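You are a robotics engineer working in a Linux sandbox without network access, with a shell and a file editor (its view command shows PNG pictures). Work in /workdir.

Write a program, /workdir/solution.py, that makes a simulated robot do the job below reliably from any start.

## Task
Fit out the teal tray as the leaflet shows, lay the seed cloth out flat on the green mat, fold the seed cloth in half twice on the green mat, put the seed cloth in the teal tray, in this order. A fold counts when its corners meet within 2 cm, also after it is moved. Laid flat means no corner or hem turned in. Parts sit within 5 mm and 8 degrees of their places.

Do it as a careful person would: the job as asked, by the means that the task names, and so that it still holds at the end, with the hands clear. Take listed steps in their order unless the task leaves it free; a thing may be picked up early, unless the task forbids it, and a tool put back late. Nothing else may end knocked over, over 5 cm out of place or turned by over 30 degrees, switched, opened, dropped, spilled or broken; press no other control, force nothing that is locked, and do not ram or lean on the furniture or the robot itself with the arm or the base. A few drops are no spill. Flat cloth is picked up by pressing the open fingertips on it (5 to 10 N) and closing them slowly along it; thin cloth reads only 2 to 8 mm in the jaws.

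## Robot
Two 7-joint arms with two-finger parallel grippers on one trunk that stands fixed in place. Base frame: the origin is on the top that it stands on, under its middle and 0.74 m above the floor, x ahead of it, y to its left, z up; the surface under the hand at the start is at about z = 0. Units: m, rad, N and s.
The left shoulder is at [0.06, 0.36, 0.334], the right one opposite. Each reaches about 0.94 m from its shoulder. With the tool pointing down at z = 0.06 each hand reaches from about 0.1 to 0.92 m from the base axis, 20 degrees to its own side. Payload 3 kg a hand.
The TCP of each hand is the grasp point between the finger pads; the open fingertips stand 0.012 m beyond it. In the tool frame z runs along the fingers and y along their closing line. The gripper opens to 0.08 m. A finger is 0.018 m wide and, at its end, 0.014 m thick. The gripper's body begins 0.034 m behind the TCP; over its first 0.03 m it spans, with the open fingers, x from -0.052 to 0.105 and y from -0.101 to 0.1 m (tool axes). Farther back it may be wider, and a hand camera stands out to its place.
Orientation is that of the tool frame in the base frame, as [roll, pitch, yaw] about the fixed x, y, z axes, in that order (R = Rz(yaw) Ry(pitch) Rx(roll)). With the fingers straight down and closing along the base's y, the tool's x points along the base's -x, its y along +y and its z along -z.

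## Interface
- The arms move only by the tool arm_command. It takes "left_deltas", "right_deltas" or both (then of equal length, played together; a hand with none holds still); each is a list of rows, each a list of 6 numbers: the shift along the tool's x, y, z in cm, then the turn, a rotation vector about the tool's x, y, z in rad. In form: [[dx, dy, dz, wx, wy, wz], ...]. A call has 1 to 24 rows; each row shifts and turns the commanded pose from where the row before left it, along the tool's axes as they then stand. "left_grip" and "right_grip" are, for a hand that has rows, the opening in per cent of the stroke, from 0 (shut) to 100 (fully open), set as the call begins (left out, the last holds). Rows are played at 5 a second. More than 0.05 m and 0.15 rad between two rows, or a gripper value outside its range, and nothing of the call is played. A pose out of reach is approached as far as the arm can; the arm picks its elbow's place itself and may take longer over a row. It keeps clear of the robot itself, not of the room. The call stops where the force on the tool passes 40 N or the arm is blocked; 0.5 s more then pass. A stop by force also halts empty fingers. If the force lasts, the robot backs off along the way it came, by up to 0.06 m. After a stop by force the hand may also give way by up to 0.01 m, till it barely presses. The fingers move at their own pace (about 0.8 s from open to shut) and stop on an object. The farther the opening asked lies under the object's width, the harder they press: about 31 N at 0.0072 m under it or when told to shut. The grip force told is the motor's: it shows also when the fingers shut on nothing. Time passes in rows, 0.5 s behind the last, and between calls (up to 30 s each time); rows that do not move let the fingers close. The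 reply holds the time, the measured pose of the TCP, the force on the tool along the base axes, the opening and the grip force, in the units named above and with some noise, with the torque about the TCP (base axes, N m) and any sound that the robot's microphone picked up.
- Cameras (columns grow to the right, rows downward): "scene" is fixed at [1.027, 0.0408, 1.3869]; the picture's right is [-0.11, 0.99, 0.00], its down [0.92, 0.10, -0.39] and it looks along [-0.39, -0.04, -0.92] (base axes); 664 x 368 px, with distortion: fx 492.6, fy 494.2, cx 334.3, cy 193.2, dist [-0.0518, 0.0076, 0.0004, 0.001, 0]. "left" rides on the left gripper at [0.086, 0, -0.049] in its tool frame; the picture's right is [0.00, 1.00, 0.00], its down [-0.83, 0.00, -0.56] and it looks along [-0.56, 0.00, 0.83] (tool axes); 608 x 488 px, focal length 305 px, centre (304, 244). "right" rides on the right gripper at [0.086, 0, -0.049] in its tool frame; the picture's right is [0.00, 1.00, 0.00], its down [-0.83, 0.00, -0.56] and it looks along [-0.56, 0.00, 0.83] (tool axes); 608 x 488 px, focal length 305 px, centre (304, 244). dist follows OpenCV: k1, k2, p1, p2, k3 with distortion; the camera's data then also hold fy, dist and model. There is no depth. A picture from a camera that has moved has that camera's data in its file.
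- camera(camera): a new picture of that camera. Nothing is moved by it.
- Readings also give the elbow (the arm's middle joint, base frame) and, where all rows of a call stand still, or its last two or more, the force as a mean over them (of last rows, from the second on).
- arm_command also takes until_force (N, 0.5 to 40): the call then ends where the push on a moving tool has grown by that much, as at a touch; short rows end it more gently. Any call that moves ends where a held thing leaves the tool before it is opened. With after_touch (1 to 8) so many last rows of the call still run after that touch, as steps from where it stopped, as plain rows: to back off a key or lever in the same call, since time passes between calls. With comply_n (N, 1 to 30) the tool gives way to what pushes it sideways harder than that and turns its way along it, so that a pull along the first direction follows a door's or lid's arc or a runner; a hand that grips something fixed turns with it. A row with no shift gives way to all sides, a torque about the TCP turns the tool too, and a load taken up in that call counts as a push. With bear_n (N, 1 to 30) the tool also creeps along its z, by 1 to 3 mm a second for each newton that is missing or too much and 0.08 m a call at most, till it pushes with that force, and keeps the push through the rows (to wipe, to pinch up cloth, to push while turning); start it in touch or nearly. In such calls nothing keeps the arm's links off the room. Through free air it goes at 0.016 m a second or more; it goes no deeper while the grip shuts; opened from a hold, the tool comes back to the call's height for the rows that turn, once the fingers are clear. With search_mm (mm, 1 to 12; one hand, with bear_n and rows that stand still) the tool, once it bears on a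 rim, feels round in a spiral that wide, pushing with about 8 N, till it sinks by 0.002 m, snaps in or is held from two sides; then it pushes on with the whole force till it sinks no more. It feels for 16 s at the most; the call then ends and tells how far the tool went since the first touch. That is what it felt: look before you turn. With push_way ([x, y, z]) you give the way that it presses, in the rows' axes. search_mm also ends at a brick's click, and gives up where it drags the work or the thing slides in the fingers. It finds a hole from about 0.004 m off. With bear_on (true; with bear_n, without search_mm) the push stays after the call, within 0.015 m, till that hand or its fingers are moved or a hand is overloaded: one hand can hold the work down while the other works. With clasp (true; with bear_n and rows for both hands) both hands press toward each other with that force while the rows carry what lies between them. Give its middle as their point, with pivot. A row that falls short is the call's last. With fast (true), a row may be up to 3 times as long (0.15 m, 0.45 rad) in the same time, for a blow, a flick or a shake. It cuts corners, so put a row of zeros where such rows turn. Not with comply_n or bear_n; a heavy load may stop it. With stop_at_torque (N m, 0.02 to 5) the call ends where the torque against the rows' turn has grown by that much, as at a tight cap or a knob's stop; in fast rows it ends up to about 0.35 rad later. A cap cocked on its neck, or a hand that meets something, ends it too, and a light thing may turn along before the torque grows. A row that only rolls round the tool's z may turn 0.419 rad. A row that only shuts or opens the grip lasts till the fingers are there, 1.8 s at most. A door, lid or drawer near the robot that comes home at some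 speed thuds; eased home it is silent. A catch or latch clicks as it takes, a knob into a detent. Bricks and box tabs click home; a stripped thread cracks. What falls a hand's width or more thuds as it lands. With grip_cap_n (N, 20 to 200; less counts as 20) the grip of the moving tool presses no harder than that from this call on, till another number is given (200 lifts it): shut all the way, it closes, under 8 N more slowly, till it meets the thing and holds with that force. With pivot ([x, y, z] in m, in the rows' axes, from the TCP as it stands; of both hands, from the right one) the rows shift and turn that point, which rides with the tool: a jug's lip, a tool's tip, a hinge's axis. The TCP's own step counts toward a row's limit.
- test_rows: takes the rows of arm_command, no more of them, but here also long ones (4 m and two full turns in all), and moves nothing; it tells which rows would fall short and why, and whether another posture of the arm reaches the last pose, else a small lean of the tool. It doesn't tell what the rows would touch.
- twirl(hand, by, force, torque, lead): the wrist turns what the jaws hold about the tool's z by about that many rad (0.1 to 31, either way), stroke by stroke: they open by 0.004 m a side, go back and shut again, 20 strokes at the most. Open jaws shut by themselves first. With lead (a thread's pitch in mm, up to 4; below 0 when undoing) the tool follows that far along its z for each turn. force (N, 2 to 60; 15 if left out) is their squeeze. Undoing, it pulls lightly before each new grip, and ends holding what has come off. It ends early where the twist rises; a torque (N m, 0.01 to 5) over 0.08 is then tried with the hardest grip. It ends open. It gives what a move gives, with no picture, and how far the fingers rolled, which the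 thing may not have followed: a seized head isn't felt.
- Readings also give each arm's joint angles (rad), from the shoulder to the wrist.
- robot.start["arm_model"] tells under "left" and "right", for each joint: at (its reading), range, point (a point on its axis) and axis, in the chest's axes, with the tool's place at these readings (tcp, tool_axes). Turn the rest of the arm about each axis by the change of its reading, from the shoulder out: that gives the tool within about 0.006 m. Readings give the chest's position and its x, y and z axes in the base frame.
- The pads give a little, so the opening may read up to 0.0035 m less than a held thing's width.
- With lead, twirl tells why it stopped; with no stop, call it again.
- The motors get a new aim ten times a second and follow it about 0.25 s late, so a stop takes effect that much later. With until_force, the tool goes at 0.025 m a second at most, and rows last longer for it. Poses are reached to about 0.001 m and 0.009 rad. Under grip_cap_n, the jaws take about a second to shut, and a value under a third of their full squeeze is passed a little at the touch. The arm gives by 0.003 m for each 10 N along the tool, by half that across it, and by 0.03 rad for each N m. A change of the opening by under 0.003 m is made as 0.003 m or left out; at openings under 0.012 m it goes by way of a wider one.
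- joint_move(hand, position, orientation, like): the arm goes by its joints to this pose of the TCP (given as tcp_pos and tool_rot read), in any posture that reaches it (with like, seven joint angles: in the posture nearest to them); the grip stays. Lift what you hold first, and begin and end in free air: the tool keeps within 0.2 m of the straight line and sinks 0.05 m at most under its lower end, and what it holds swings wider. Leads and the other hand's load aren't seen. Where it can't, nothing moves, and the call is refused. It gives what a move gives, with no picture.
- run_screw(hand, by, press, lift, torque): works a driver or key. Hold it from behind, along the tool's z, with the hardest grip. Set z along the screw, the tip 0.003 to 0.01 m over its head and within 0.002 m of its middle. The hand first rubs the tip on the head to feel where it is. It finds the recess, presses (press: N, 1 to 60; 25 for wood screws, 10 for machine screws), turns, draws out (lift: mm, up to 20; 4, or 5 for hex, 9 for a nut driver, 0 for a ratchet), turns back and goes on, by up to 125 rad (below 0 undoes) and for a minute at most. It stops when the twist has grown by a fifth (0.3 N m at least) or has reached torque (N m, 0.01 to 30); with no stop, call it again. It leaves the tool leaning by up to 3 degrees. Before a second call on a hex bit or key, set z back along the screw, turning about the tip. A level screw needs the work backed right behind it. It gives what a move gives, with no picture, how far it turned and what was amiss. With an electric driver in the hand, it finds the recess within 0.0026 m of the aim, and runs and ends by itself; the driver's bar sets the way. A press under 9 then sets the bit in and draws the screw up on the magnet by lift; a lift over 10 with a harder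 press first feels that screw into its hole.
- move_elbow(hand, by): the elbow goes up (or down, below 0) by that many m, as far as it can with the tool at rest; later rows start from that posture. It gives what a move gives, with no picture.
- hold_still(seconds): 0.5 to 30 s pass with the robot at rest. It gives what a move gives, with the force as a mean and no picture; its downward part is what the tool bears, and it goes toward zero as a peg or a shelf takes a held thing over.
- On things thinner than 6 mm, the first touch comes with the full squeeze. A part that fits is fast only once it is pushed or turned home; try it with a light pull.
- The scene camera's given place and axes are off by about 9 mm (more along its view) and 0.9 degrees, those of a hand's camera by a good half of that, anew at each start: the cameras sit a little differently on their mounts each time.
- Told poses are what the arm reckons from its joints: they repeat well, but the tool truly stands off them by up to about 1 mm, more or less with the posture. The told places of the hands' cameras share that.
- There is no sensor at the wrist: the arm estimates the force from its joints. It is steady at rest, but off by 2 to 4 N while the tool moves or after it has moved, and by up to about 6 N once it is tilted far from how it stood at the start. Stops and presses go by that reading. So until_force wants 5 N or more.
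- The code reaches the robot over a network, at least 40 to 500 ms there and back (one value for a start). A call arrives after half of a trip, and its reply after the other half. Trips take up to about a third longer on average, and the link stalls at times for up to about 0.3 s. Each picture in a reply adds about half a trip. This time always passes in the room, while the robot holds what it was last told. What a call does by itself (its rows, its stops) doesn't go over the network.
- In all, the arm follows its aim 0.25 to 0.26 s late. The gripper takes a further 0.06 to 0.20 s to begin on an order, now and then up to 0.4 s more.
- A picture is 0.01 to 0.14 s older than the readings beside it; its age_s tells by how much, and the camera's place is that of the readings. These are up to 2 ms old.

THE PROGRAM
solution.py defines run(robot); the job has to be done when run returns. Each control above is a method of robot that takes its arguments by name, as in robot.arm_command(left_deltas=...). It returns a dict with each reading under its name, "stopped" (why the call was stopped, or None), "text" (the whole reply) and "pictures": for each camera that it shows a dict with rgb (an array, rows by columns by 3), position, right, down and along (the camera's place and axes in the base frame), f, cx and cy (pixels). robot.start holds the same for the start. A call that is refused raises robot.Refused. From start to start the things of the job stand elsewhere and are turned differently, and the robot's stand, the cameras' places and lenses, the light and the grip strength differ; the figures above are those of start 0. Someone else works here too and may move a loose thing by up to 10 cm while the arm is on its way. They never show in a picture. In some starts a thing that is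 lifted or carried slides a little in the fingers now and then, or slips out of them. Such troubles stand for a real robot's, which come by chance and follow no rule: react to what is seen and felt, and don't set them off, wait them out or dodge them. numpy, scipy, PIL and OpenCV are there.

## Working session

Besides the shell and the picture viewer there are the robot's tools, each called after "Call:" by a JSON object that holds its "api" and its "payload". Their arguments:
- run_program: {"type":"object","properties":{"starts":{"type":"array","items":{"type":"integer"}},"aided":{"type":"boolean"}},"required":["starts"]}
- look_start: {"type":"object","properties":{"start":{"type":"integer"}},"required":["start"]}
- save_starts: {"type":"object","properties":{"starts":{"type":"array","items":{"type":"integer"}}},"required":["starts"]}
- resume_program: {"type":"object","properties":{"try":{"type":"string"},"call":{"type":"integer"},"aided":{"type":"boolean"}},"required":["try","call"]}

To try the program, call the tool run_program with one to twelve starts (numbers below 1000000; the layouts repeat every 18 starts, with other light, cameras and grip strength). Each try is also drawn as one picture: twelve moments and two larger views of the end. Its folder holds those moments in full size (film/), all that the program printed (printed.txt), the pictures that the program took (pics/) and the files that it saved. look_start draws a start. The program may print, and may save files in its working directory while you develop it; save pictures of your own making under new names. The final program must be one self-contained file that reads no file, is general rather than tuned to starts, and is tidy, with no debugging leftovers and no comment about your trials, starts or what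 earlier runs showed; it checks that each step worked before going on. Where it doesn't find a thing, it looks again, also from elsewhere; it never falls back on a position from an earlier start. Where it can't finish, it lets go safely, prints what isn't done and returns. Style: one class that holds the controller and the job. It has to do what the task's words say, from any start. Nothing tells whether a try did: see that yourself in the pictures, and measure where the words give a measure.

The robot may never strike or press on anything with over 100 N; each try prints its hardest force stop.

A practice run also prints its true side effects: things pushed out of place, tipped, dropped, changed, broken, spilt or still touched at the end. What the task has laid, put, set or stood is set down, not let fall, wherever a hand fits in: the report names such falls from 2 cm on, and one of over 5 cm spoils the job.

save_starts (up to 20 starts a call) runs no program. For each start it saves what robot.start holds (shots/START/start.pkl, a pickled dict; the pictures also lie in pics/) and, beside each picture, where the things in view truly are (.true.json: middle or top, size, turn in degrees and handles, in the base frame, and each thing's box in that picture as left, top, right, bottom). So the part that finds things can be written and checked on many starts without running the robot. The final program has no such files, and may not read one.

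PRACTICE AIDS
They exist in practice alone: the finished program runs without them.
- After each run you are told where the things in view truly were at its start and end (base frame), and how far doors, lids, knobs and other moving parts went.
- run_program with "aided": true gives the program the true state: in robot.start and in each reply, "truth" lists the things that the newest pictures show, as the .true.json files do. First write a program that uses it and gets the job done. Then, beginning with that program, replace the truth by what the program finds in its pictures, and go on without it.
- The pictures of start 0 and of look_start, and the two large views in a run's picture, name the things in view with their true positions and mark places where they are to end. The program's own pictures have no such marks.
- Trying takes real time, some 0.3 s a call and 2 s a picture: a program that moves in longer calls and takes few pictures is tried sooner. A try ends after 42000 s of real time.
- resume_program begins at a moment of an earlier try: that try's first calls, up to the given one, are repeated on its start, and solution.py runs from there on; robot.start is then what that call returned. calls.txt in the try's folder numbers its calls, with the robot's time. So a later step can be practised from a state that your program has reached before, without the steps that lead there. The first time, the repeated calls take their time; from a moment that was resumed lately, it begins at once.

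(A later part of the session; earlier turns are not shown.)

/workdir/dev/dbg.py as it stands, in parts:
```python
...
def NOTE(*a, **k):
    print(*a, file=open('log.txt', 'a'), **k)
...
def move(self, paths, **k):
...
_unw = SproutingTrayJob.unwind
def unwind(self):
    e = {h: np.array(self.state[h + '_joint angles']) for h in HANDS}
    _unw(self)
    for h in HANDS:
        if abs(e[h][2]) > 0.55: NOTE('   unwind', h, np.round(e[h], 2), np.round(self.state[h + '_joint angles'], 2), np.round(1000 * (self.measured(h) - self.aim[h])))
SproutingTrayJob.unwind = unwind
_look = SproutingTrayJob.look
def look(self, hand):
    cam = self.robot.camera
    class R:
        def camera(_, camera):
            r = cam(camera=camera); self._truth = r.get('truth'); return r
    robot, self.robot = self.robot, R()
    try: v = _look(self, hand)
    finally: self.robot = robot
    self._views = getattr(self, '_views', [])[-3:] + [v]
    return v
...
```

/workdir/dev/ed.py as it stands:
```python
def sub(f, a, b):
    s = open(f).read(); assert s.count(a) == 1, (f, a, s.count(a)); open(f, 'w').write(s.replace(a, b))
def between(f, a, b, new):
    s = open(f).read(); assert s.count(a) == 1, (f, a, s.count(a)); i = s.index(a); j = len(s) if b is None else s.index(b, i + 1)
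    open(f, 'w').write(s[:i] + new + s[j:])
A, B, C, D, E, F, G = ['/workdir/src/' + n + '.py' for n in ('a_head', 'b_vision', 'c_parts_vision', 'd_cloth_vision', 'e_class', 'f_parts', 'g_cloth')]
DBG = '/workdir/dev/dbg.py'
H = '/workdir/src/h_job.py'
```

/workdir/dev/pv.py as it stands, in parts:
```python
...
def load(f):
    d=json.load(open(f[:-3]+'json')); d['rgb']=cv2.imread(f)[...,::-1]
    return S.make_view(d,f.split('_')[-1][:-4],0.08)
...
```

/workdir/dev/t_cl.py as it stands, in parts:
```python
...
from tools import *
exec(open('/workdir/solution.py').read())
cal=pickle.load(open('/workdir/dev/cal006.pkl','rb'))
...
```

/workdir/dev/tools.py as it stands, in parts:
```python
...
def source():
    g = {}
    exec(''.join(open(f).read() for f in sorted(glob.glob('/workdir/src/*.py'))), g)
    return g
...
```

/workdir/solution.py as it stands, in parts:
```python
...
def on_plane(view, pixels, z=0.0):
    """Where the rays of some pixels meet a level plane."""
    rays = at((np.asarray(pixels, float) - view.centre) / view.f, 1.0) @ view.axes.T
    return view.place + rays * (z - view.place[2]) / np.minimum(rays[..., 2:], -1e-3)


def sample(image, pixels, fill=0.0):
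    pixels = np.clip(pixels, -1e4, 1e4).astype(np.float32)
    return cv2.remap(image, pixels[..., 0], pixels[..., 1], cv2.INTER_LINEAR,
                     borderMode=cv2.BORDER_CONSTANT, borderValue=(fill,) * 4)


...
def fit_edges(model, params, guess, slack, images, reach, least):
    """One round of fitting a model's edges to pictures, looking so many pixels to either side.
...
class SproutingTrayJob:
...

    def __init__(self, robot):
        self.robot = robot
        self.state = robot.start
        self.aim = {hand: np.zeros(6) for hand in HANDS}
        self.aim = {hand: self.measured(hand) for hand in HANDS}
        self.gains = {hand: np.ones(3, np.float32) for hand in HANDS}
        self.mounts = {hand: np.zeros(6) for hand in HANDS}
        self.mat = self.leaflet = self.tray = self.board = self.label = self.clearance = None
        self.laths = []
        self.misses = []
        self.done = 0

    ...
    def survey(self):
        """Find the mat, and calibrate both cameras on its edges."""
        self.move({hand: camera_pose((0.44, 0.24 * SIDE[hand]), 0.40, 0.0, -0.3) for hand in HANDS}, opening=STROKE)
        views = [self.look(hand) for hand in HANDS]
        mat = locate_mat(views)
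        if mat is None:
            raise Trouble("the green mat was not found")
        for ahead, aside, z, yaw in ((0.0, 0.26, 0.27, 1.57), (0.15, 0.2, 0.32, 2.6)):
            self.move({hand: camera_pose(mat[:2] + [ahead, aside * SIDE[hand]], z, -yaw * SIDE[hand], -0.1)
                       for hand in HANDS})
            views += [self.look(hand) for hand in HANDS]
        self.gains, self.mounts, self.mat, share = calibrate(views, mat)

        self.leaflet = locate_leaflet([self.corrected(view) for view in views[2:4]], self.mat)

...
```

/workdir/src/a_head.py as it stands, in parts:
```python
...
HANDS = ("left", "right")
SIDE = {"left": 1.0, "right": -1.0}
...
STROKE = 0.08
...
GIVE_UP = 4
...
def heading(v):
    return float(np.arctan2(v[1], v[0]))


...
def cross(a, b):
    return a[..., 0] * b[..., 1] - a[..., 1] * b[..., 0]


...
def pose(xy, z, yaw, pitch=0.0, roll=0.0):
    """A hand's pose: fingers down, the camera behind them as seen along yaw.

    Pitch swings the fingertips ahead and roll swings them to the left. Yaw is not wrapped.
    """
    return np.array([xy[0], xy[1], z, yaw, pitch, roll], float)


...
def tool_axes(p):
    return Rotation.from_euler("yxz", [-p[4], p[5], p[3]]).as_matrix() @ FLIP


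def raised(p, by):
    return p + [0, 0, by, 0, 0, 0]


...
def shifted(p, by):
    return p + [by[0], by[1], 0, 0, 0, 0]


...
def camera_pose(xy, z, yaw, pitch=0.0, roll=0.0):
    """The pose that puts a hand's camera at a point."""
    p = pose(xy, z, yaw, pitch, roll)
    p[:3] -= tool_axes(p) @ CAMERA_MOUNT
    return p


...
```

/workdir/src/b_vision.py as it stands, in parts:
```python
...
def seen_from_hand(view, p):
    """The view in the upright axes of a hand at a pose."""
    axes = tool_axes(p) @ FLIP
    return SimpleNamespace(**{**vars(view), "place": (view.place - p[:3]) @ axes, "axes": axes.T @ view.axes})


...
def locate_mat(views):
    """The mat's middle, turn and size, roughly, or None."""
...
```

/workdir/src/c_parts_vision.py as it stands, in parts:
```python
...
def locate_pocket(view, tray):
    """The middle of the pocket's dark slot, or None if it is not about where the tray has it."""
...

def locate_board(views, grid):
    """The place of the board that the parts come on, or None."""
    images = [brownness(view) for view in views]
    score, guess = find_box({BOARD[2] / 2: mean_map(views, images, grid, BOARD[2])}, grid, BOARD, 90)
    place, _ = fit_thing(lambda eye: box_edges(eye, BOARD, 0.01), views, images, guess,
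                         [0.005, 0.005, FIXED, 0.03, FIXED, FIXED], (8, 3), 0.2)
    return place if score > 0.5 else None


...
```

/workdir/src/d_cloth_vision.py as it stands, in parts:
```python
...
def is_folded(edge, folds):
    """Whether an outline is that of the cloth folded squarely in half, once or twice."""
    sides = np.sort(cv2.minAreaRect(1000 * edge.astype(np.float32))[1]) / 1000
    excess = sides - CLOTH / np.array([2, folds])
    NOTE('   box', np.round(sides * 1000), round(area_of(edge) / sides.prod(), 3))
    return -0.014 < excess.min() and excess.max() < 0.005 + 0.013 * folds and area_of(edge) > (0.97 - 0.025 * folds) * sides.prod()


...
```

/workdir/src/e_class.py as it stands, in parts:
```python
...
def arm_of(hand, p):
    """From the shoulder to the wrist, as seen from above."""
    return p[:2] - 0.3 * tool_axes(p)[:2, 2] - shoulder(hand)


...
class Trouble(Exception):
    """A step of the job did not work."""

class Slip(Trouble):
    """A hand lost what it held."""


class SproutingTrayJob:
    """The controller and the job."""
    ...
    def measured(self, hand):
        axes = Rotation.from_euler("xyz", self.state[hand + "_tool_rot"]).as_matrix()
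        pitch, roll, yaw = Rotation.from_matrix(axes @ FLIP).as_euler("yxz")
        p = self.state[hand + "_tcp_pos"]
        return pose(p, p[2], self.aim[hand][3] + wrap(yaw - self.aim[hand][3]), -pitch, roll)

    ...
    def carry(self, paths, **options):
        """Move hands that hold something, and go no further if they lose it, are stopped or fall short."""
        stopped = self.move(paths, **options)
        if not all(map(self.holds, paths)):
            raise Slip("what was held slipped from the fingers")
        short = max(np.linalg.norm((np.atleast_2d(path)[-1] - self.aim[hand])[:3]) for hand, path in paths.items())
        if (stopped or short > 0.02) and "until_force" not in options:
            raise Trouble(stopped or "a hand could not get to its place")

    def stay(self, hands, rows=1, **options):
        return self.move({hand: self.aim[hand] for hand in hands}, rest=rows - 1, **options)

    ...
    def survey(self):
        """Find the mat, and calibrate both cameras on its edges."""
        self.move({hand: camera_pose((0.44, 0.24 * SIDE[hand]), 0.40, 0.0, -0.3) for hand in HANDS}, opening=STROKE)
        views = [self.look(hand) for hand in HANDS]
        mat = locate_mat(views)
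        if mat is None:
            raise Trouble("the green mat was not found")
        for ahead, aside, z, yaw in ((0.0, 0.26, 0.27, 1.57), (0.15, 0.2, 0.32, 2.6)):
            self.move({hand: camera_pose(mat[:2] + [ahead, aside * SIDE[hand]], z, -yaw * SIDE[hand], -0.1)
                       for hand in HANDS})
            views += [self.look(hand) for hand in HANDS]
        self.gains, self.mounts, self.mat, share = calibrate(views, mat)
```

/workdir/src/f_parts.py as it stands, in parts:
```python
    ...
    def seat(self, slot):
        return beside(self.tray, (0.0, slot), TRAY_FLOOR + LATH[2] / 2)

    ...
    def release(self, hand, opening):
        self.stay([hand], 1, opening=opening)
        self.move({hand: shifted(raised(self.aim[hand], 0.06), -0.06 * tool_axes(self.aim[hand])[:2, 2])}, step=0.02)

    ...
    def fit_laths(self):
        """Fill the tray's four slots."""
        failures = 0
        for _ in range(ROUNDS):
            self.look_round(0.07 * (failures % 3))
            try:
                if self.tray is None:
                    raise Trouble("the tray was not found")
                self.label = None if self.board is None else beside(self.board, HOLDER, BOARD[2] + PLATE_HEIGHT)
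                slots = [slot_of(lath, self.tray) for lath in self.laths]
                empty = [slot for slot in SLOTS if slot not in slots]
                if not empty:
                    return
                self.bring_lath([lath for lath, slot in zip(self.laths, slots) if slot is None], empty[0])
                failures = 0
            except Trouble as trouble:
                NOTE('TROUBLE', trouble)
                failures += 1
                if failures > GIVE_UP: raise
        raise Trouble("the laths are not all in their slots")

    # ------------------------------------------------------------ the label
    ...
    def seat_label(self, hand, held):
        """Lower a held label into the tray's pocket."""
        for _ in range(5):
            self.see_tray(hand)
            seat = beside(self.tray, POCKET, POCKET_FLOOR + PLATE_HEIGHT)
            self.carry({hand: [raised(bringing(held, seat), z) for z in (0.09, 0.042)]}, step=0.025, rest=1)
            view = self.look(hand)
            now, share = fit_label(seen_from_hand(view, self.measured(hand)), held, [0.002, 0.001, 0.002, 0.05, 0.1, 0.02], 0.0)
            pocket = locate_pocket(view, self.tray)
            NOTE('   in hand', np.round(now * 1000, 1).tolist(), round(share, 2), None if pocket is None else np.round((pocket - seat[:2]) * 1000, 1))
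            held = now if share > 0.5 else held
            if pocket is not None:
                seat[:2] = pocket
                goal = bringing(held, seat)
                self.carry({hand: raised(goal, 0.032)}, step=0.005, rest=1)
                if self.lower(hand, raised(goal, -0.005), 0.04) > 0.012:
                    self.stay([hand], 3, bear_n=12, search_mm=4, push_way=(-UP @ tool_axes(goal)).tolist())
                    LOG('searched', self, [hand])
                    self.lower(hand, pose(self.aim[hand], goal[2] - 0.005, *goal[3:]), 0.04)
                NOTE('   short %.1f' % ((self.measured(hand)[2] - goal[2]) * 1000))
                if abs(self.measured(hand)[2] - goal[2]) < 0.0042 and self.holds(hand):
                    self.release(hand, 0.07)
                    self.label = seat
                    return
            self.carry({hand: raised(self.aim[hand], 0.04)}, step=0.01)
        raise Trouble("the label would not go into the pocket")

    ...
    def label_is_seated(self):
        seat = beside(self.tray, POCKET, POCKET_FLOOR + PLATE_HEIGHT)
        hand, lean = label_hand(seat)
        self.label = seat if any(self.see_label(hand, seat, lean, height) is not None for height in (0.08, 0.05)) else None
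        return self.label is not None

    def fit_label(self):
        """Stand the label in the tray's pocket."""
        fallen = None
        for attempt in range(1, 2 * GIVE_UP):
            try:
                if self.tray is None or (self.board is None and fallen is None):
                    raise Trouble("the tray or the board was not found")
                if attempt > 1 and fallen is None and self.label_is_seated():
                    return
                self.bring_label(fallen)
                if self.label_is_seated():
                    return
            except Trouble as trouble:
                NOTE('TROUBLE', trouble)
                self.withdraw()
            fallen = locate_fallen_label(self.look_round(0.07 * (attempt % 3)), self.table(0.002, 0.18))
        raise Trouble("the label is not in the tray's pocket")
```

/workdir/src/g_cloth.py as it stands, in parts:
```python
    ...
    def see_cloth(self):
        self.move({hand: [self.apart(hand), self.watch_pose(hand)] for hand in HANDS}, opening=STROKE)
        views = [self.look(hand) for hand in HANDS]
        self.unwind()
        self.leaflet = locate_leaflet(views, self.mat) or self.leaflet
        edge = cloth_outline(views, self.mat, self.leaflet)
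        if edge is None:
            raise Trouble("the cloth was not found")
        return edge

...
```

```bash
cd /workdir && grep -n -B6 -A6 FORCE runs/123_start65/log.txt | cut -c1-420 | head -40; sed -n '/label by/,/PARTS DONE/p' runs/123_start60/log.txt | cut -c1-220 | head -60
```

```text
10-  43.3 lifted    l [ 521 -177   95] F[0 1 0] w23.1 g35 |  rt59
11-   tray [535.9 371.2] -7.0 ([0.536, 0.371, 0.016], 83.0)
12-   in hand [38.4  0.7 -8.7 -0.  42.9 -0. ] 0.86 -9.1
13-   stayed [-0.3 -0.3 -2. ] 1.0
14-  57.5 lowered   l [507 453  17] F[0 2 4] w23.1 g36 | stopped in row 10 (left hand): the force on the tool changed by as much as was asked; the commanded pose now l rt79
15-   short -0.2
16:FORCE {'rest': 0, 'opening': 0.031} time: 58.4 | left_tcp_pos: [0.5065, 0.4532, 0.0167] | left_tool_rot: [3.14, 0.039, 3.02] | left_force: [0.7, 0.5, 1.4] | left_mean force: [0.32, -0.02, 4.07] | left_torque: [0.05, 0.01, -0.08] | left_gripper_width: 0.0244 | left_grasp_force: 0.0 | left_joint angles: [-0.061, 0.452, -0.089, 2.506, 0.311, 0.154, -0.569] | left_elbow: [0.271, 0.3798, 0.5832] | right_tcp_pos: [0.499
17-  58.4 SHORT left [ 0.507  0.453  0.017 -0.121  0.051 -0.001] off 1 [-0.06  0.45 -0.09  2.51  0.31  0.15 -0.57] [0.271, 0.3798, 0.5832] stopped in row 1 (left hand): the force on the tool passed its limit at 40 N (the readings are from after the stop); the commanded pose is now the mea || left joints allow a turn about the tool's z of: [4.189, -3.316] stops so far: 1, the hardest at 40 N stopped in row 1 (left han
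18-  68.4 round board [ 0.531 -0.26   0.001 -0.003] rt103
19-   tray [535.6 372.2] -7.3 ([0.535, 0.372, 0.016], 83.0)
20-     lath [ 560. -286.   21.] [-0. -0. -8.] None
21-     lath [ 559. -231.   21.] [0. 0. 2.] None
22-     lath [ 588. -407.    6.] [-9.  0.  2.] None
   label by left
   tray [547.9 334.5] -0.2 ([0.548, 0.334, 0.016], 90.0)
   in hand [0.9, 1.8, -3.7, -12.9, 660.0, 1.6] 0.41 [-0.5 -0.5]
 406.5 lowered   l [425 335 104] F[ 2  0 -1] w55.1 g19 | stopped in row 2 (left hand): the force on the tool changed by as much as was asked; the commanded pose now li rt418
 423.5 searched  l [428 339 100] F[1 0 6] w55.1 g19 |  rt445
 424.4 lowered   l [428 339 101] F[ 0 -2  1] w55.1 g19 | stopped in row 2 (left hand): the force on the tool changed by as much as was asked; the commanded pose now li rt447
   short 18.8
   tray [548.1 336.8] -1.7 ([0.548, 0.336, 0.016], 88.0)
   in hand [-1.2, 1.2, -3.4, 7.5, 236.8, -7.5] 0.52 [-0.8 -1.2]
 433.9 lowered   l [427 338 118] F[ 2  1 -2] w55.5 g20 | stopped in row 2 (left hand): the force on the tool changed by as much as was asked; the commanded pose now li rt462
 441.4 searched  l [425 336  95] F[1 0 5] w55.5 g20 | stopped in row 3 (left hand): it sank and bears again, or is held from two sides; the commanded pose is now th rt475
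 442.4 lowered   l [425 336  94] F[1 1 3] w55.5 g20 | stopped in row 2 (left hand): the force on the tool changed by as much as was asked; the commanded pose now li rt476
   short 12.9
   tray [547.6 335.8] -1.6 ([0.548, 0.335, 0.016], 88.0)
   in hand [1.0, 0.2, 2.5, -79.6, 886.1, -5.9] 0.32 [ 0.2 -0.3]
 454.7 lowered   l [426 337  94] F[ 0  0 -1] w55.5 g19 | stopped in row 2 (left hand): the force on the tool changed by as much as was asked; the commanded pose now li rt494
 471.9 searched  l [423 337  92] F[ 1 -1  6] w55.5 g20 |  rt526
 472.9 lowered   l [423 337  92] F[ 2  0 -2] w55.5 g20 | stopped in row 2 (left hand): the force on the tool changed by as much as was asked; the commanded pose now li rt528
   short 10.3
   tray [546.  329.4] -2.8 ([0.546, 0.328, 0.016], 87.0)
   in hand [-0.9, 0.9, -1.1, 90.2, 432.8, -13.5] 0.3 [-0.1 -1.5]
 487.6 lowered   l [424 332  92] F[ 1 -1  0] w55.5 g20 | stopped in row 2 (left hand): the force on the tool changed by as much as was asked; the commanded pose now li rt552
 504.5 searched  l [425 332  90] F[ 0 -1  6] w55.5 g20 |  rt585
 505.5 lowered   l [425 332  90] F[ 1  0 -1] w55.5 g20 | stopped in row 2 (left hand): the force on the tool changed by as much as was asked; the commanded pose now li rt587
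   short 8.4
   tray [546.6 322.8] -3.6 ([0.546, 0.323, 0.016], 86.0)
   in hand [0.7, -0.2, -10.9, 10.9, 321.1, -2.7] 0.58 [-0.2  0. ]
 517.3 lowered   l [420 330  89] F[ 1  0 -2] w55.5 g20 | stopped in row 2 (left hand): the force on the tool changed by as much as was asked; the commanded pose now li rt606
   short 0.9
 521.6 SHORT left [ 0.425  0.33   0.158 -0.063 -0.2    0.   ] off 14 [-0.54  0.24  0.7   2.35  2.86 -0.57 -2.82] [0.2031, 0.3829, 0.627]  || left hand out of reach, approached as far as the arm can: row 3 (row 3: joint 5
 522.4 SHORT left [ 0.413  0.331  0.2   -0.062  0.058 -0.002] off 45 [-0.55  0.22  0.71  2.36  2.87 -0.57 -2.82] [0.1979, 0.381, 0.6289]  || left hand out of reach, approached as far as the arm can: row 1 (row 1: joint 5
   unwind left [-0.55  0.22  0.71  2.36  2.87 -0.57 -2.82] [-0.55  0.22  0.71  2.36  2.87 -0.57 -2.82] [0. 0. 0. 0. 0. 0.]
 523.2 SHORT left [ 0.425  0.33   0.158 -0.063 -0.2    0.   ] off 13 [-0.55  0.22  0.71  2.36  2.87 -0.57 -2.82] [0.1979, 0.381, 0.6289]  || left hand out of reach, approached as far as the arm can: row 1 (row 1: joint 5
TROUBLE the left hand could not get to its place
 525.1 SHORT left [ 0.479  0.286  0.3   -0.4   -0.2    0.   ] off 166 [-0.55  0.22  0.72  2.36  2.87 -0.57 -2.83] [0.1979, 0.381, 0.6289]  || left hand out of reach, approached as far as the arm can: row 1 (row 1: joint 
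 525.1 SHORT right [ 0.479 -0.275  0.3    0.4   -0.2    0.   ] off 196 [ 0.12 -0.33 -0.31  2.31 -0.12  1.18 -0.44] [0.0362, -0.3888, 0.6582]  || left hand out of reach, approached as far as the arm can: row 1 (row 1: joi
   unwind left [-0.55  0.22  0.72  2.36  2.87 -0.57 -2.83] [-0.55  0.22  0.72  2.36  2.87 -0.57 -2.83] [0. 0. 0. 0. 0. 0.]
 526.2 SHORT left [ 0.5    0.328  0.304 -1.57  -0.15   0.   ] off 171 [-0.56  0.22  0.72  2.35  2.87 -0.57 -2.85] [0.198, 0.3818, 0.6289]  || left hand out of reach, approached as far as the arm can: row 1 (row 1: joint 
 526.2 SHORT right [ 0.5   -0.317  0.304  1.57  -0.15   0.   ] off 143 [ 0.14 -0.33 -0.31  2.32 -0.13  1.17 -0.51] [0.037, -0.389, 0.6591]  || left hand out of reach, approached as far as the arm can: row 1 (row 1: joint
   unwind left [-0.56  0.22  0.72  2.35  2.87 -0.57 -2.85] [-0.56  0.22  0.72  2.35  2.87 -0.57 -2.85] [0. 0. 0. 0. 0. 0.]
 527.2 SHORT left [ 0.584  0.228  0.288 -2.8   -0.1    0.   ] off 232 [-0.57  0.22  0.75  2.34  2.87 -0.57 -2.92] [0.1972, 0.382, 0.63]  || left hand out of reach, approached as far as the arm can: row 1 (row 1: joint 5,
 527.2 SHORT right [ 0.584 -0.217  0.288  2.8   -0.1    0.   ] off 245 [ 0.17 -0.32 -0.3   2.32 -0.13  1.16 -0.59] [0.0391, -0.389, 0.6588]  || left hand out of reach, approached as far as the arm can: row 1 (row 1: join
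   unwind left [-0.57  0.22  0.75  2.34  2.87 -0.57 -2.92] [-0.45 -0.3   0.64  2.89  0.41  0.44 -0.35] [-0.  0.  0.  2.  2. -0.]
 532.0 round board [ 0.534 -0.299  0.004  0.063] rt623
   tray [545.7 322.4] -3.8 ([0.546, 0.322, 0.016], 86.0)
     lath [550. 399.  11.] [-3.  0. 13.] 0.078
     lath [539. 245.  12.] [ -3.  -1. -22.] -0.078
     lath [547. 349.   8.] [-4. -2.  3.] 0.026
     lath [544. 295.  11.] [ -3.  -0. -10.] -0.026
   fallen [0.39 0.55 0.6  0.38 0.3 ] [452.0, 249.0, 22.0, 3189.0, 303.0, -348.0]
   hover label right [447.0, 249.0, 22.0, 3253.0, 303.0, -348.0] 0.2 [0.044 0.   ] [([0.423, 0.33, 0.053], 87.0, 2)]
TROUBLE the label is no longer where it was seen
   unwind left [-0.44 -0.28  0.71  2.26  0.15  1.3  -0.23] [ 0.31 -0.21  0.    2.26 -0.02  1.29 -0.08] [ 0.  0. -0. -4.  1.  4.]
 570.0 round board [ 0.531 -0.298  0.004  0.066] rt663
   tray [545.3 322.6] -3.7 ([0.546, 0.322, 0.016], 86.0)
     lath [551. 400.   9.] [-3. -0.  8.] 0.078
     lath [548. 349.  11.] [-3.  0.  1.] 0.026
     lath [547. 295.  12.] [-3. -0. -7.] -0.026
     lath [541. 244.  11.] [-3. -0.  1.] -0.078
   fallen [0.31 0.27 0.43 0.31 0.38] [622.0, 225.0, 16.0, -35.0, 32.0, -442.0]
```

```bash
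cd /workdir && cat > /tmp/e1.py <<'EOF'
import sys; sys.path.insert(0,'/workdir/dev')
from ed import *
sub(F, '''        self.stay([hand], 1, opening=opening)
        self.move({hand: shifted(raised(self.aim[hand], 0.06)''', '''        """Take the weight off the fingertips, open them and draw them back."""
        for _ in range(GIVE_UP):
            self.move({hand: raised(self.aim[hand], 0.001)})
            if not self.stay([hand], 1, opening=opening):
                break
        self.move({hand: shifted(raised(self.aim[hand], 0.06)''')
sub(F, '''            now, share = fit_label(seen_from_hand(view, self.measured(hand)), held, [0.002, 0.001, 0.002, 0.05, 0.1, 0.02], 0.0)
            pocket = locate_pocket(view, self.tray)
            NOTE('   in hand', np.round(now * 1000, 1).tolist(), round(share, 2), None if pocket is None else np.round((pocket - seat[:2]) * 1000, 1))
            held = now if share > 0.5 else held
''', '''            held = locate_held_label(seen_from_hand(view, self.measured(hand)), held)
            if abs(held[4]) > 0.4:
                raise Trouble("the label has swung in the fingers")
            pocket = locate_pocket(view, self.tray)
''')
sub(C, '''def locate_board(''', '''def locate_held_label(view, held):
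    """The label's place in the fingers, down which it may have slid since it was last seen there."""
    fits = [fit_label(view, pose(held, z, *held[3:]), [0.002, 0.001, 0.003, 0.05, 0.1, 0.02], 0.0) for z in (-0.004, -0.011, -0.018, -0.024)]
    place, share = max(fits, key=lambda fit: fit[1])
    NOTE('   in hand', np.round(place * 1000, 1).tolist(), np.round([f[1] for f in fits], 2))
    return place if share > 0.7 else held


def locate_board(''')
sub(F, '''        fallen = None
        for attempt in range(1, 2 * GIVE_UP):
            try:
                if self.tray is None or (self.board is None and fallen is None):
                    raise Trouble("the tray or the board was not found")
                if attempt > 1 and fallen is None and self.label_is_seated():
                    return
''', '''        fallen = None
        for attempt in range(1, 2 * GIVE_UP):
            try:
                if self.tray is None or (self.board is None and fallen is None):
                    raise Trouble("the tray or the board was not found")
                if attempt > 1 and self.label_is_seated():
                    return
''')
sub(D, "(0.97 - 0.025 * folds) * sides.prod()", "(0.94 - 0.01 * folds) * sides.prod()")
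between(E, '''    def unwind(self):''', '''    def look(self, hand):''', '''    def unwind(self):
        """Bring raised arms that have wound themselves round at the shoulder or the wrist back to their plain posture."""
        for hand, now in self.aim.items():
            joints = self.state[hand + "_joint angles"]
            wound = (abs(joints[2]) > 0.55 and now[2] > 0.16) or (abs(joints[4]) > 1.6 and now[2] > 0.15)
            for p in (now, pose((0.5, 0.4 * SIDE[hand]), 0.33, now[3])) if wound else ():
                out = SIDE[hand] * heading(arm_of(hand, p))
                with suppress(self.robot.Refused):
                    self.state = self.robot.joint_move(
                        hand=hand, position=p[:3].tolist(), like=[-out, 0.0, 0.0, 2.2, 0.0, 1.0, SIDE[hand] * p[3] - out],
                        orientation=Rotation.from_matrix(tool_axes(p)).as_euler("xyz").tolist())
                    self.aim[hand] = p
                if abs(self.state[hand + "_joint angles"][4]) < 1.6:
                    break

''')
sub(E, '''        self.move({hand: camera_pose((0.44, 0.24 * SIDE[hand]), 0.40, 0.0, -0.3) for hand in HANDS}, opening=STROKE)
        views = [self.look(hand) for hand in HANDS]
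        mat = locate_mat(views)
        if mat is None:
            raise Trouble("the green mat was not found")
''', '''        for x, aside, z in ((0.44, 0.24, 0.40), (0.5, 0.18, 0.45), (0.42, 0.32, 0.45)):
            self.move({hand: camera_pose((x, aside * SIDE[hand]), z, 0.0, -0.3) for hand in HANDS}, opening=STROKE)
            views = [self.look(hand) for hand in HANDS]
            mat = locate_mat(views)
            if mat is not None:
                break
        else:
            raise Trouble("the green mat was not found")
''')
sub(F, '''                if failures > GIVE_UP: raise
''', '''                if failures > GIVE_UP:
                    raise
''')
sub(E, '''class Slip(Trouble):
    """A hand lost what it held."""


''', '')
sub(E, 'raise Slip(', 'raise Trouble(')
EOF
python3 /tmp/e1.py; grep -n "Slip\|on_plane" src/*.py; grep -h "in hand \[" runs/1[02]*_start*/log.txt | grep "\] [01]\.[0-9]* \(\[\|None\)" | sed 's/.*\] \([01]\.[0-9]*\) [\[N].*/\1/' | sort -n | tr '\n' ' '; sed -n '/^def locate_mat/,$p' src/b_vision.py
```

```text
src/b_vision.py:33:def on_plane(view, pixels, z=0.0):
0.3 0.32 0.41 0.52 0.58 0.8 0.86 0.88 0.88 0.89 0.89 0.91 0.92 0.92 0.92 0.92 0.94 0.95 0.95 0.95 0.95 0.95 0.97 0.97 0.97 0.98 0.98 0.98 0.98 0.98 1.0 1.0 1.0 def locate_mat(views):
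    """The mat's middle, turn and size, roughly, or None."""
    grid = table_grid((0.15, -0.6), (0.9, 0.6), 0.003)
    green = np.any([sample(mat_mask(v.rgb).astype(np.float32), project(v, at(grid, 0.0))) > 0.5 for v in views], 0)
    edge = contour_of(cv2.morphologyEx(green.astype(np.uint8), cv2.MORPH_OPEN, np.ones((7, 7))), grid)
    if edge is None or abs(area_of(edge)) < 0.06:
        return None
    centre, size, degrees = cv2.minAreaRect(edge.astype(np.float32))
    return np.array([*centre, wrap(np.radians(degrees), np.pi / 2), np.mean(size)])


def calibrate(views, mat):
    """Find the mat and how each hand's camera truly sits, from views of the mat's edges."""
    gains = {}
    for hand in HANDS:
        green = np.vstack([v.rgb[mat_mask(v.rgb)] for v in views if v.hand == hand])
        logs = np.log(np.median(green, 0) + 4.0)
        red, blue = logs[1] - logs[[0, 2]] - MAT_CHROMA
        gains[hand] = np.exp([red, 0.0, blue]).astype(np.float32)
    images = []
    for view in views:
        rgb = view.rgb * gains[view.hand]
        red, blue = chroma(rgb)
        greenness = (rgb[..., 1] - 0.5 * (rgb[..., 0] + rgb[..., 2])) / np.median(rgb[mat_mask(rgb)][:, 1])
        other = cv2.dilate(((red > 0.5) | (red < -0.13)).astype(np.uint8), np.ones((3, 3))) > 0
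        images.append(hide_fingers(view, np.where(other, np.nan, greenness)))

    def model(params):
        edges = outline(rectangle(params[12:14], params[14], params[15], params[16]), 40, 0.01)
        mounts = dict(zip(HANDS, params[:12].reshape(2, 6)))
        return [(remounted(view, mounts[view.hand]), *edges) for view in views]

    params = guess = np.array([0.0] * 12 + [*mat, mat[3]])
    for reach in (16, 8, 3, 2):
        params, share = fit_edges(model, params, guess, ([0.006] * 3 + [0.012] * 3) * 2 + [0.05] * 5, images, reach, 0.05)
    mounts = dict(zip(HANDS, params[:12].reshape(2, 6)))
    return gains, mounts, np.append(params[12:15], params[15:].mean()), share
```

```bash
cd /workdir && cat > /tmp/e2.py <<'EOF'
import sys; sys.path.insert(0,'/workdir/dev')
from ed import *
between(B, 'def on_plane(', 'def sample(', '')
sub(B, "params, share = fit_edges(model, params, guess, ([0.006]", "params, _ = fit_edges(model, params, guess, ([0.006]")
sub(B, "params[15:].mean()), share", "params[15:].mean())")
sub(E, "self.gains, self.mounts, self.mat, share = calibrate", "self.gains, self.mounts, self.mat = calibrate")
EOF
python3 /tmp/e2.py; cat > dev/final.py <<'EOF'
"""Build the tidy solution.py from src/ (or to the path given)."""
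import ast, glob, sys, re
src = ''.join(open(f).read() for f in sorted(glob.glob('/workdir/src/*.py')))
DEBUG = {'LOG', 'NOTE', 'SHOW', 'SNAP', 'CN', 'HEMV', 'FULL', 'PARTS', 'TRAYERR', 'TRUE', 'KEEP'}
tree = ast.parse(src); drop, keep = set(), set()
for node in ast.walk(tree):
    if isinstance(node, ast.stmt) and not hasattr(node, 'body'):
        dbg = isinstance(node, ast.Expr) and isinstance(node.value, ast.Call) and getattr(node.value.func, 'id', '') in DEBUG
        dbg = dbg or (isinstance(node, ast.Assign) and getattr(node.targets[0], 'attr', '').startswith('_'))
        (drop if dbg else keep).update(range(node.lineno, node.end_lineno + 1))
assert not drop & keep, [src.split('\n')[k - 1] for k in drop & keep]
out = '\n'.join(l.rstrip() for k, l in enumerate(src.split('\n'), 1) if k not in drop)
out = re.sub(r'\n{4,}', '\n\n\n', out); out = re.sub(r'\n{3,}(?=    )', '\n\n', out).rstrip('\n') + '\n'
tree = ast.parse(out)
names = [n.id for n in ast.walk(tree) if isinstance(n, ast.Name) and isinstance(n.ctx, ast.Load)] + [n.attr for n in ast.walk(tree) if isinstance(n, ast.Attribute) and isinstance(n.ctx, ast.Load)]
import builtins
defined = set(dir(builtins))
for n in ast.walk(tree):
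    if isinstance(n, (ast.FunctionDef, ast.ClassDef)):
        defined.add(n.name)
        if n.name not in names and n.name not in ('run', '__init__'): print('unused def', n.name)
    if isinstance(n, ast.alias):
        defined.add(n.asname or n.name)
        if (n.asname or n.name) not in names: print('unused import', n.name)
    if isinstance(n, ast.FunctionDef):
        loads = {m.id for m in ast.walk(n) if isinstance(m, ast.Name) and isinstance(m.ctx, ast.Load)}
        stores = {m.id for m in ast.walk(n) if isinstance(m, ast.Name) and isinstance(m.ctx, ast.Store)} | {a.arg for a in n.args.args}
        if stores - loads - {'_'}: print('unused local', n.name, stores - loads - {'_'})
for n in tree.body:
    if isinstance(n, ast.Assign):
        defined.add(n.targets[0].id)
        if n.targets[0].id not in names: print('unused const', n.targets[0].id)
tops = [n for n in tree.body if isinstance(n, ast.FunctionDef)] + [m for n in tree.body if isinstance(n, ast.ClassDef) for m in n.body if isinstance(m, ast.FunctionDef)]
for n in tops:
    local = {m.id for m in ast.walk(n) if isinstance(m, ast.Name) and isinstance(m.ctx, ast.Store)} | {m.arg for m in ast.walk(n) if isinstance(m, ast.arg)} | {m.name for m in ast.walk(n) if isinstance(m, (ast.FunctionDef, ast.ExceptHandler))}
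    bad = {m.id for m in ast.walk(n) if isinstance(m, ast.Name) and isinstance(m.ctx, ast.Load)} - local - defined
    if bad: print('UNDEFINED', n.name, bad)
attrs = {m.attr for m in ast.walk(tree) if isinstance(m, ast.Attribute) and getattr(m.value, 'id', '') == 'self'}
stored = {m.attr for m in ast.walk(tree) if isinstance(m, ast.Attribute) and isinstance(m.ctx, ast.Store)}
if attrs - stored - defined: print('UNDEFINED attr', attrs - stored - defined)
open(sys.argv[1] if len(sys.argv) > 1 else '/workdir/solution.py', 'w').write(out)
print(out.count('\n'), 'lines; longest', max(map(len, out.split('\n'))))
EOF
python3 dev/final.py
```

```text
1933 lines; longest 155
```

```bash
cd /workdir && for d in runs/123_start*; do echo $d | tr '\n' ' '; grep -c "sweep area" $d/log.txt; grep -B2 "FLAT" $d/log.txt | grep -v "^--" | cut -c1-170 | paste - - - | sed 's/  */ /g; s/, /,/g'; grep "CN END" $d/log.txt; done
```

```text
runs/123_start60 0
 shape [309. 314. 311. 309.] [ 92. 96. 100. 110.] [4. 0. 0. 0.]	 corners [[699,146,1],[686,-168,11],[375,-152,10],[385,160,1]] sides [314. 314. 311. 312.] 0.99 0.012	show 6 FLAT area 1.01 open 0.99
   CN END [[623,252,21],[622,253,16],[628,254,18],[628,252,19]] pairs 2 5 all 7 0.039
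runs/123_start61 3
 shape [307. 313. 299. 309.] [ 93. 105. 100. 96.] [1. 0. 0. 1.]	 corners [[689,71,6],[387,66,17],[392,-249,16],[686,-243,2]] sides [314. 302. 315. 294.] 0.98 0.017	show 9 FLAT area 0.99 open 0.98
 shape [311. 310. 302. 315.] [102. 100. 100. 96.] [1. 0. 1. 0.]	 corners [[374,65,4],[688,70,1],[691,-247,1],[392,-245,17]] sides [311. 314. 317. 299.] 1.0 0.017	show 13 FLAT area 1.00 open 1.00
   CN END [[593,164,18],[588,163,23],[589,163,17],[593,165,16]] pairs 2 4 all 9 0.05
runs/123_start62 1
 shape [302. 312. 306. 304.] [113. 81. 100. 113.] [5. 0. 0. 0.]	 corners [[373,-145,4],[381,160,12],[684,166,1],[685,-141,1]] sides [312. 305. 303. 307.] 0.97 0.016	show 6 FLAT area 0.99 open 0.97
   CN END [[626,266,16],[626,270,18],[620,268,22],[611,260,17]] pairs 4 7 all 18 0.035
runs/123_start63 6
 shape [312. 299. 312. 299.] [ 82. 102. 102. 114.] [ 3. 0. -0. 2.]	 corners [[386,163,4],[392,-150,2],[690,-157,1],[688,156,1]] sides [302. 313. 298. 313.] 0.98 0.017	show 13 FLAT area 0.99 open 0.98
 shape [302. 312. 314. 299.] [119. 91. 99. 89.] [0. 1. 1. 1.]	 corners [[707,-134,7],[394,-144,4],[390,169,16],[687,169,9]] sides [304. 313. 313. 297.] 0.97 0.016	show 21 FLAT area 0.99 open 0.97
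   CN END [[601,271,17],[608,279,16],[609,275,17],[591,273,30]] pairs 4 9 all 23 0.056
runs/123_start64 5
 shape [304. 313. 298. 310.] [106. 101. 105. 102.] [0. 0. 0. 0.]	 corners [[396,-103,16],[387,211,16],[688,216,1],[690,-98,1]] sides [294. 314. 301. 314.] 0.95 0.017	show 9 FLAT area 0.99 open 0.95
   CN END [[634,329,15],[634,331,17],[632,331,19],[625,327,10]] pairs 3 3 all 12 0.04
runs/123_start65 5
 shape [306. 310. 307. 305.] [106. 96. 116. 109.] [4. 0. 0. 0.]	 corners [[688,-111,1],[376,-102,1],[386,209,17],[689,199,2]] sides [310. 312. 312. 304.] 0.98 0.017	show 10 FLAT area 0.99 open 0.98
   CN END [[595,290,17],[604,298,17],[604,293,17],[591,294,23]] pairs 5 8 all 15 0.055
runs/123_start66 7
 shape [305. 303. 300. 312.] [ 91. 101. 107. 104.] [1. 1. 0. 1.]	 corners [[671,89,6],[688,-225,1],[395,-246,18],[368,59,13]] sides [305. 314. 294. 306.] 0.97 0.018	show 19 FLAT area 0.99 open 0.97
   CN END [[606,142,25],[599,144,19],[611,144,17],[608,144,19]] pairs 4 7 all 12 0.051
runs/123_start67 11
 shape [296. 307. 309. 307.] [111. 110. 102. 98.] [1. 0. 1. 0.]	 corners [[682,148,12],[379,154,12],[349,-143,1],[658,-165,1]] sides [314. 303. 299. 310.] 0.97 0.013	show 17 FLAT area 0.98 open 0.97
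 shape [305. 296. 310. 311.] [ 92. 97. 105. 98.] [ 1. 4. 0. -0.]	 corners [[678,-141,13],[639,168,3],[334,127,1],[369,-170,3]] sides [311. 312. 308. 299.] 0.97 0.013	show 25 FLAT area 0.97 open 0.97
runs/123_start68 0
 shape [302. 306. 312. 299.] [109. 117. 86. 107.] [0. 0. 1. 2.]	 corners [[685,-158,2],[395,-145,19],[393,162,17],[689,158,1]] sides [316. 291. 307. 296.] 0.98 0.019	show 5 FLAT area 0.99 open 0.98
   CN END [[585,249,18],[591,255,18],[591,254,20],[586,254,23]] pairs 2 6 all 8 0.041
runs/123_start69 8
 shape [303. 302. 309. 309.] [106. 114. 112. 86.] [0. 1. 2. 0.]	 corners [[703,-105,7],[396,-147,10],[348,152,1],[648,201,1]] sides [311. 310. 303. 304.] 0.97 0.01	show 6 FLAT area 0.98 open 0.97
 shape [310. 302. 310. 309.] [100. 102. 116. 97.] [0. 0. 0. 2.]	 corners [[381,154,14],[379,-149,1],[688,-158,9],[691,152,11]] sides [310. 303. 309. 310.] 0.98 0.015	show 22 FLAT area 1.00 open 0.98
   CN END [[593,251,24],[588,253,17],[583,245,17],[584,253,39]] pairs 9 9 all 23 0.046
runs/123_start70 0
 shape [303. 304. 306. 303.] [117. 100. 118. 94.] [ 0. 1. 0. -0.]	 corners [[690,-149,1],[380,-149,12],[384,154,17],[680,158,14]] sides [307. 310. 303. 296.] 0.96 0.017	show 5 FLAT area 0.98 open 0.96
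   CN END [[600,246,20],[607,254,17],[609,248,22],[599,256,35]] pairs 8 9 all 20 0.05
runs/123_start71 1
 shape [312. 301. 305. 308.] [102. 107. 84. 113.] [0. 3. 0. 0.]	 corners [[378,-97,1],[682,-88,11],[686,222,1],[371,205,1]] sides [302. 304. 310. 315.] 0.98 0.011	show 6 FLAT area 1.00 open 0.98
   CN END [[616,309,17],[607,307,14],[610,306,24],[615,310,23]] pairs 6 6 all 12 0.041
```

```bash
cd /workdir && cat > dev/t_sw.py <<'EOF'
import sys,glob,pickle,numpy as np
for d in sorted(glob.glob('/workdir/runs/%s_start*'%sys.argv[1])):
    kinds={int(l.split()[1]):l.split()[2] for l in open(d+'/log.txt') if l.startswith('show')}
    for k,kind in kinds.items():
        if kind!='sweep' or k+1 not in kinds: continue
        a,b=[pickle.load(open(d+'/show_%02d.pkl'%j,'rb')) for j in (k,k+1)]
        ca,cb=[np.array(s['truth'][0]['own_corners']) for s in (a,b)]
        p=a['poses']['left']; out=np.array([np.sin(p[3]),-np.cos(p[3])]); tip=p[:2]+0.047*out
        i=np.linalg.norm(ca[:,:2]-tip,axis=1).argmin()
        f=lambda c:np.round(1000*np.array([(c[:2]-tip)@out,np.cross(out,c[:2]-tip),c[2]])).astype(int).tolist()
        diag=ca[i,:2]-ca[:,:2].mean(0); ang=np.degrees(np.arctan2(np.cross(diag,out),diag@out))
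        if np.linalg.norm(ca[i,:2]-tip)<0.06: print(d[-2:],k,'ang %3.0f'%ang,f(ca[i]),'->',f(cb[i]),a['truth'][0]['lies_open'],b['truth'][0]['lies_open'])
EOF
python3 dev/t_sw.py 123 2>/dev/null; python3 - <<'EOF'
import pickle
d=pickle.load(open('/workdir/runs/123_start70/show_05.pkl','rb')); print(d['truth'])
EOF
```

```text
61 5 ang  47 [-24, -23, 23] -> [5, -12, 1] 0.91 0.94
61 6 ang -45 [-21, 19, 1] -> [-19, 17, 1] 0.94 0.94
61 7 ang  48 [-20, -14, 17] -> [-23, -15, 18] 0.94 0.94
62 5 ang   1 [-15, -3, 16] -> [-8, 4, 12] 0.97 0.97
63 7 ang   9 [-21, 3, 17] -> [-15, -5, 14] 0.82 0.82
63 8 ang  -8 [-39, 17, 9] -> [-40, 26, 10] 0.82 0.83
63 9 ang -55 [-23, 19, 4] -> [-25, 21, 2] 0.83 0.83
63 10 ang  55 [-22, -12, 14] -> [-18, -12, 14] 0.83 0.83
63 12 ang  -1 [-12, -1, 1] -> [-11, -2, 1] 0.99 0.98
63 20 ang   0 [-13, 0, 10] -> [-5, 0, 9] 0.98 0.97
64 3 ang -58 [-54, 13, 1] -> [-44, 16, 1] 0.88 0.9
64 4 ang  49 [-19, -18, 2] -> [-23, -19, 2] 0.9 0.89
64 6 ang  42 [-15, 17, 1] -> [-22, 15, 1] 0.9 0.9
64 7 ang -42 [-16, 15, 7] -> [-17, 18, 2] 0.9 0.91
65 4 ang -45 [-23, 18, 2] -> [-23, 18, 2] 0.94 0.94
65 5 ang  49 [-23, -19, 6] -> [-24, -19, 6] 0.94 0.94
65 6 ang  48 [-15, -19, 15] -> [-11, -22, 11] 0.94 0.95
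65 7 ang  44 [-12, -17, 3] -> [-14, -26, 3] 0.95 0.96
65 8 ang -46 [-13, 17, 11] -> [-21, 20, 11] 0.96 0.96
66 10 ang  -0 [-18, 7, 11] -> [-7, 5, 10] 0.92 0.92
66 11 ang -46 [-25, 20, 10] -> [-20, 17, 11] 0.92 0.93
66 12 ang  44 [-16, -15, 11] -> [-14, -19, 9] 0.93 0.94
66 13 ang -46 [-12, 15, 10] -> [-14, 16, 10] 0.94 0.94
66 15 ang  -1 [-13, 0, 1] -> [-17, -1, 1] 0.95 0.94
66 16 ang -48 [-20, 16, 17] -> [-10, 16, 14] 0.94 0.96
66 17 ang  44 [-16, -20, 16] -> [-9, -21, 9] 0.96 0.97
67 8 ang  -1 [-17, 2, 15] -> [-11, -2, 12] 0.86 0.86
67 9 ang -43 [-7, -1, 22] -> [-12, 8, 7] 0.86 0.87
67 10 ang   4 [-14, -15, 7] -> [22, 8, 1] 0.87 0.91
67 11 ang  46 [-20, -15, 12] -> [-22, -16, 11] 0.91 0.91
67 12 ang -48 [-18, 21, 1] -> [-21, 20, 1] 0.91 0.91
67 14 ang  47 [-41, -20, 14] -> [-8, -19, 13] 0.87 0.89
67 15 ang  -0 [-15, -7, 13] -> [-16, -7, 12] 0.89 0.88
67 23 ang  48 [-28, -21, 1] -> [-28, -21, 1] 0.96 0.96
67 24 ang -46 [-17, 12, 1] -> [-17, 32, 1] 0.96 0.97
69 4 ang   0 [-13, -1, 1] -> [-5, 8, 1] 0.95 0.96
69 5 ang  -0 [-17, 4, 12] -> [-9, 6, 10] 0.96 0.97
69 12 ang   1 [-15, -3, 2] -> [-17, 5, 1] 0.96 0.97
69 13 ang  -0 [-16, 2, 12] -> [-14, -2, 9] 0.97 0.97
69 14 ang   2 [-15, -7, 12] -> [-5, -6, 14] 0.97 0.98
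69 15 ang  46 [-19, -9, 1] -> [-24, -12, 1] 0.98 0.98
69 17 ang   0 [-16, 0, 13] -> [-14, -1, 12] 0.99 0.99
69 21 ang   1 [-15, -5, 1] -> [-14, -3, 1] 0.98 0.98
71 5 ang   0 [-22, -5, 12] -> [-12, -7, 11] 0.98 0.98
[{'name': 'seed cloth', 'centre': [0.534, 0.001, 0.002], 'corners': [[0.68, 0.158, 0.014], [0.384, 0.154, 0.017], [0.38, -0.149, 0.012], [0.69, -0.149, 0.001]], 'top_z': 0.017, 'own_corners': [[0.69, -0.149, 0.001], [0.38, -0.149, 0.012], [0.384, 0.154, 0.017], [0.68, 0.158, 0.014]], 'lies_open': 0.96}]
```

```bash
cd /workdir && python3 dev/mont.py v/a.png 3 1.0 runs/123_start70/show_05.png runs/123_start68/show_05.png runs/123_start64/show_09.png; cat dev/mk.sh dev/sv.sh dev/callof.py dev/pt.py dev/pv.py; head -20 dev/g2.py
```

```text
#!/bin/bash
# mk.sh state.pkl 'statement'
cd /workdir; (cat dev/g2.py; printf '\ndef run(robot):\n    job = RESUME(robot)\n    try:\n        %s\n    except Trouble as e:\n        NOTE("TROUBLE", e)\n' "$2") > dev/a1.py; dev/build.sh a1 $1
#!/bin/bash
cd /workdir; d=$(ls -d runs/* | sort | tail -1); echo $d $(date +%T) $(grep "CN" $d/log.txt | awk '{print $(NF-1)}') top $(grep "CN END" $d/log.txt | awk '{print $NF}'); grep "in tray\|SHORT\|TROUB" $d/log.txt | cut -c1-150
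python3 - $d <<'P'
import cv2,glob,sys,numpy as np
ims=[cv2.imread(f) for f in sorted(glob.glob(sys.argv[1]+'/snap*.png'))]
ims+=[cv2.imread(f)[80:410,130:520] for f in sorted(glob.glob(sys.argv[1]+'/show*.png'))[-1:]]
ims=[cv2.resize(i,(390,330)) for i in ims]; ims+=[ims[0]*0]*(-len(ims)%4)
cv2.imwrite('v/a.png',np.vstack([np.hstack(ims[i:i+4]) for i in range(0,len(ims),4)]))
P
import sys,re
# call number of the look after fold 1, and the show file after it
for d in sys.argv[1:]:
    L=open('runs/'+d+'/log.txt').read().split('\n'); i=next(k for k,l in enumerate(L) if 'CN FOLDED' in l)
    t=float(next(l for l in L[i:] if ' pressed ' in l).split()[0]); sh=next(l for l in L[i:] if l.startswith('show')).split()[1]
    c=[l.split() for l in open('runs/'+d+'/calls.txt') if 'camera' in l and float(l.split()[1])<t]
    print(d,c[-1][0],'show',sh)
import glob
def pics_at(d,t0,t1):
    calls=[l.split() for l in open('/workdir/runs/'+d+'/calls.txt') if 'camera' in l]
    ps=[f for f in sorted(glob.glob('/workdir/runs/'+d+'/pics/*.png'),key=lambda f:int(f.split('/')[-1].split('_')[0])) if not f.split('/')[-1].startswith('000')]
    return [p for p,c in zip(ps,calls[-len(ps):]) if t0<=float(c[1])<=t1]
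if __name__=='__main__':
    import sys; print(*pics_at(sys.argv[1],float(sys.argv[2]),float(sys.argv[3])))
import sys,glob,json,numpy as np,cv2
sys.path.insert(0,'/workdir')
import solution as S
S.NOTE=print
def load(f):
    d=json.load(open(f[:-3]+'json')); d['rgb']=cv2.imread(f)[...,::-1]
    return S.make_view(d,f.split('_')[-1][:-4],0.08)
def pics(run): return [f for f in sorted(glob.glob('/workdir/runs/%s/pics/*.png'%run),key=lambda f:int(f.split('/')[-1].split('_')[0])) if not f.split('/')[-1].startswith('000')]
def job(run):
    vs=[load(f) for f in pics(run)[:6]]
    j=S.SproutingTrayJob.__new__(S.SproutingTrayJob)
    j.gains,j.mounts,j.mat,_=S.calibrate(vs,S.locate_mat(vs[:2])); return j

def VIEW(job, tag):
    _S[0] += 1
    r = job.robot.camera(camera='right'); job._truth = r.get('truth') or job._truth
    im = np.ascontiguousarray(np.array(r['pictures']['right']['rgb'])[::-1, ::-1, ::-1][50:300, 160:455])
    cv2.putText(im, '%d %s' % (_S[0], tag), (3, 240), 0, 0.6, (0, 0, 255), 2)
    cv2.imwrite('snap_%02d.png' % _S[0], im); CN(job, tag, 0, False)
def STOW(self, path, watch=True, step=0.015):
    def in_tray(x, y, z, yaw, roll=0.0, pitch=0.0):
        return beside(self.tray, (x, y), z) + [0, 0, 0, yaw, pitch, roll]
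    if watch: self.move({'right': pose(self.tray[:2] + [0.2, -0.3], 0.2, 2.1, 0.2)})
    CN(self, 'taken')
    if watch:
        for p in path:
            self.carry({'left': in_tray(*p)}, step=step); VIEW(self, 'w')
    else:
        self.carry({'left': [in_tray(*p) for p in path]}, step=step, rest=1)
    self.let_go(['left'])
    edge = self.see_cloth_in_tray()
    CN(self, 'END', 0, False); self._views = self._views[-1:] * 2; SHOW(self, edge, {}, 'end', 0.25)
```

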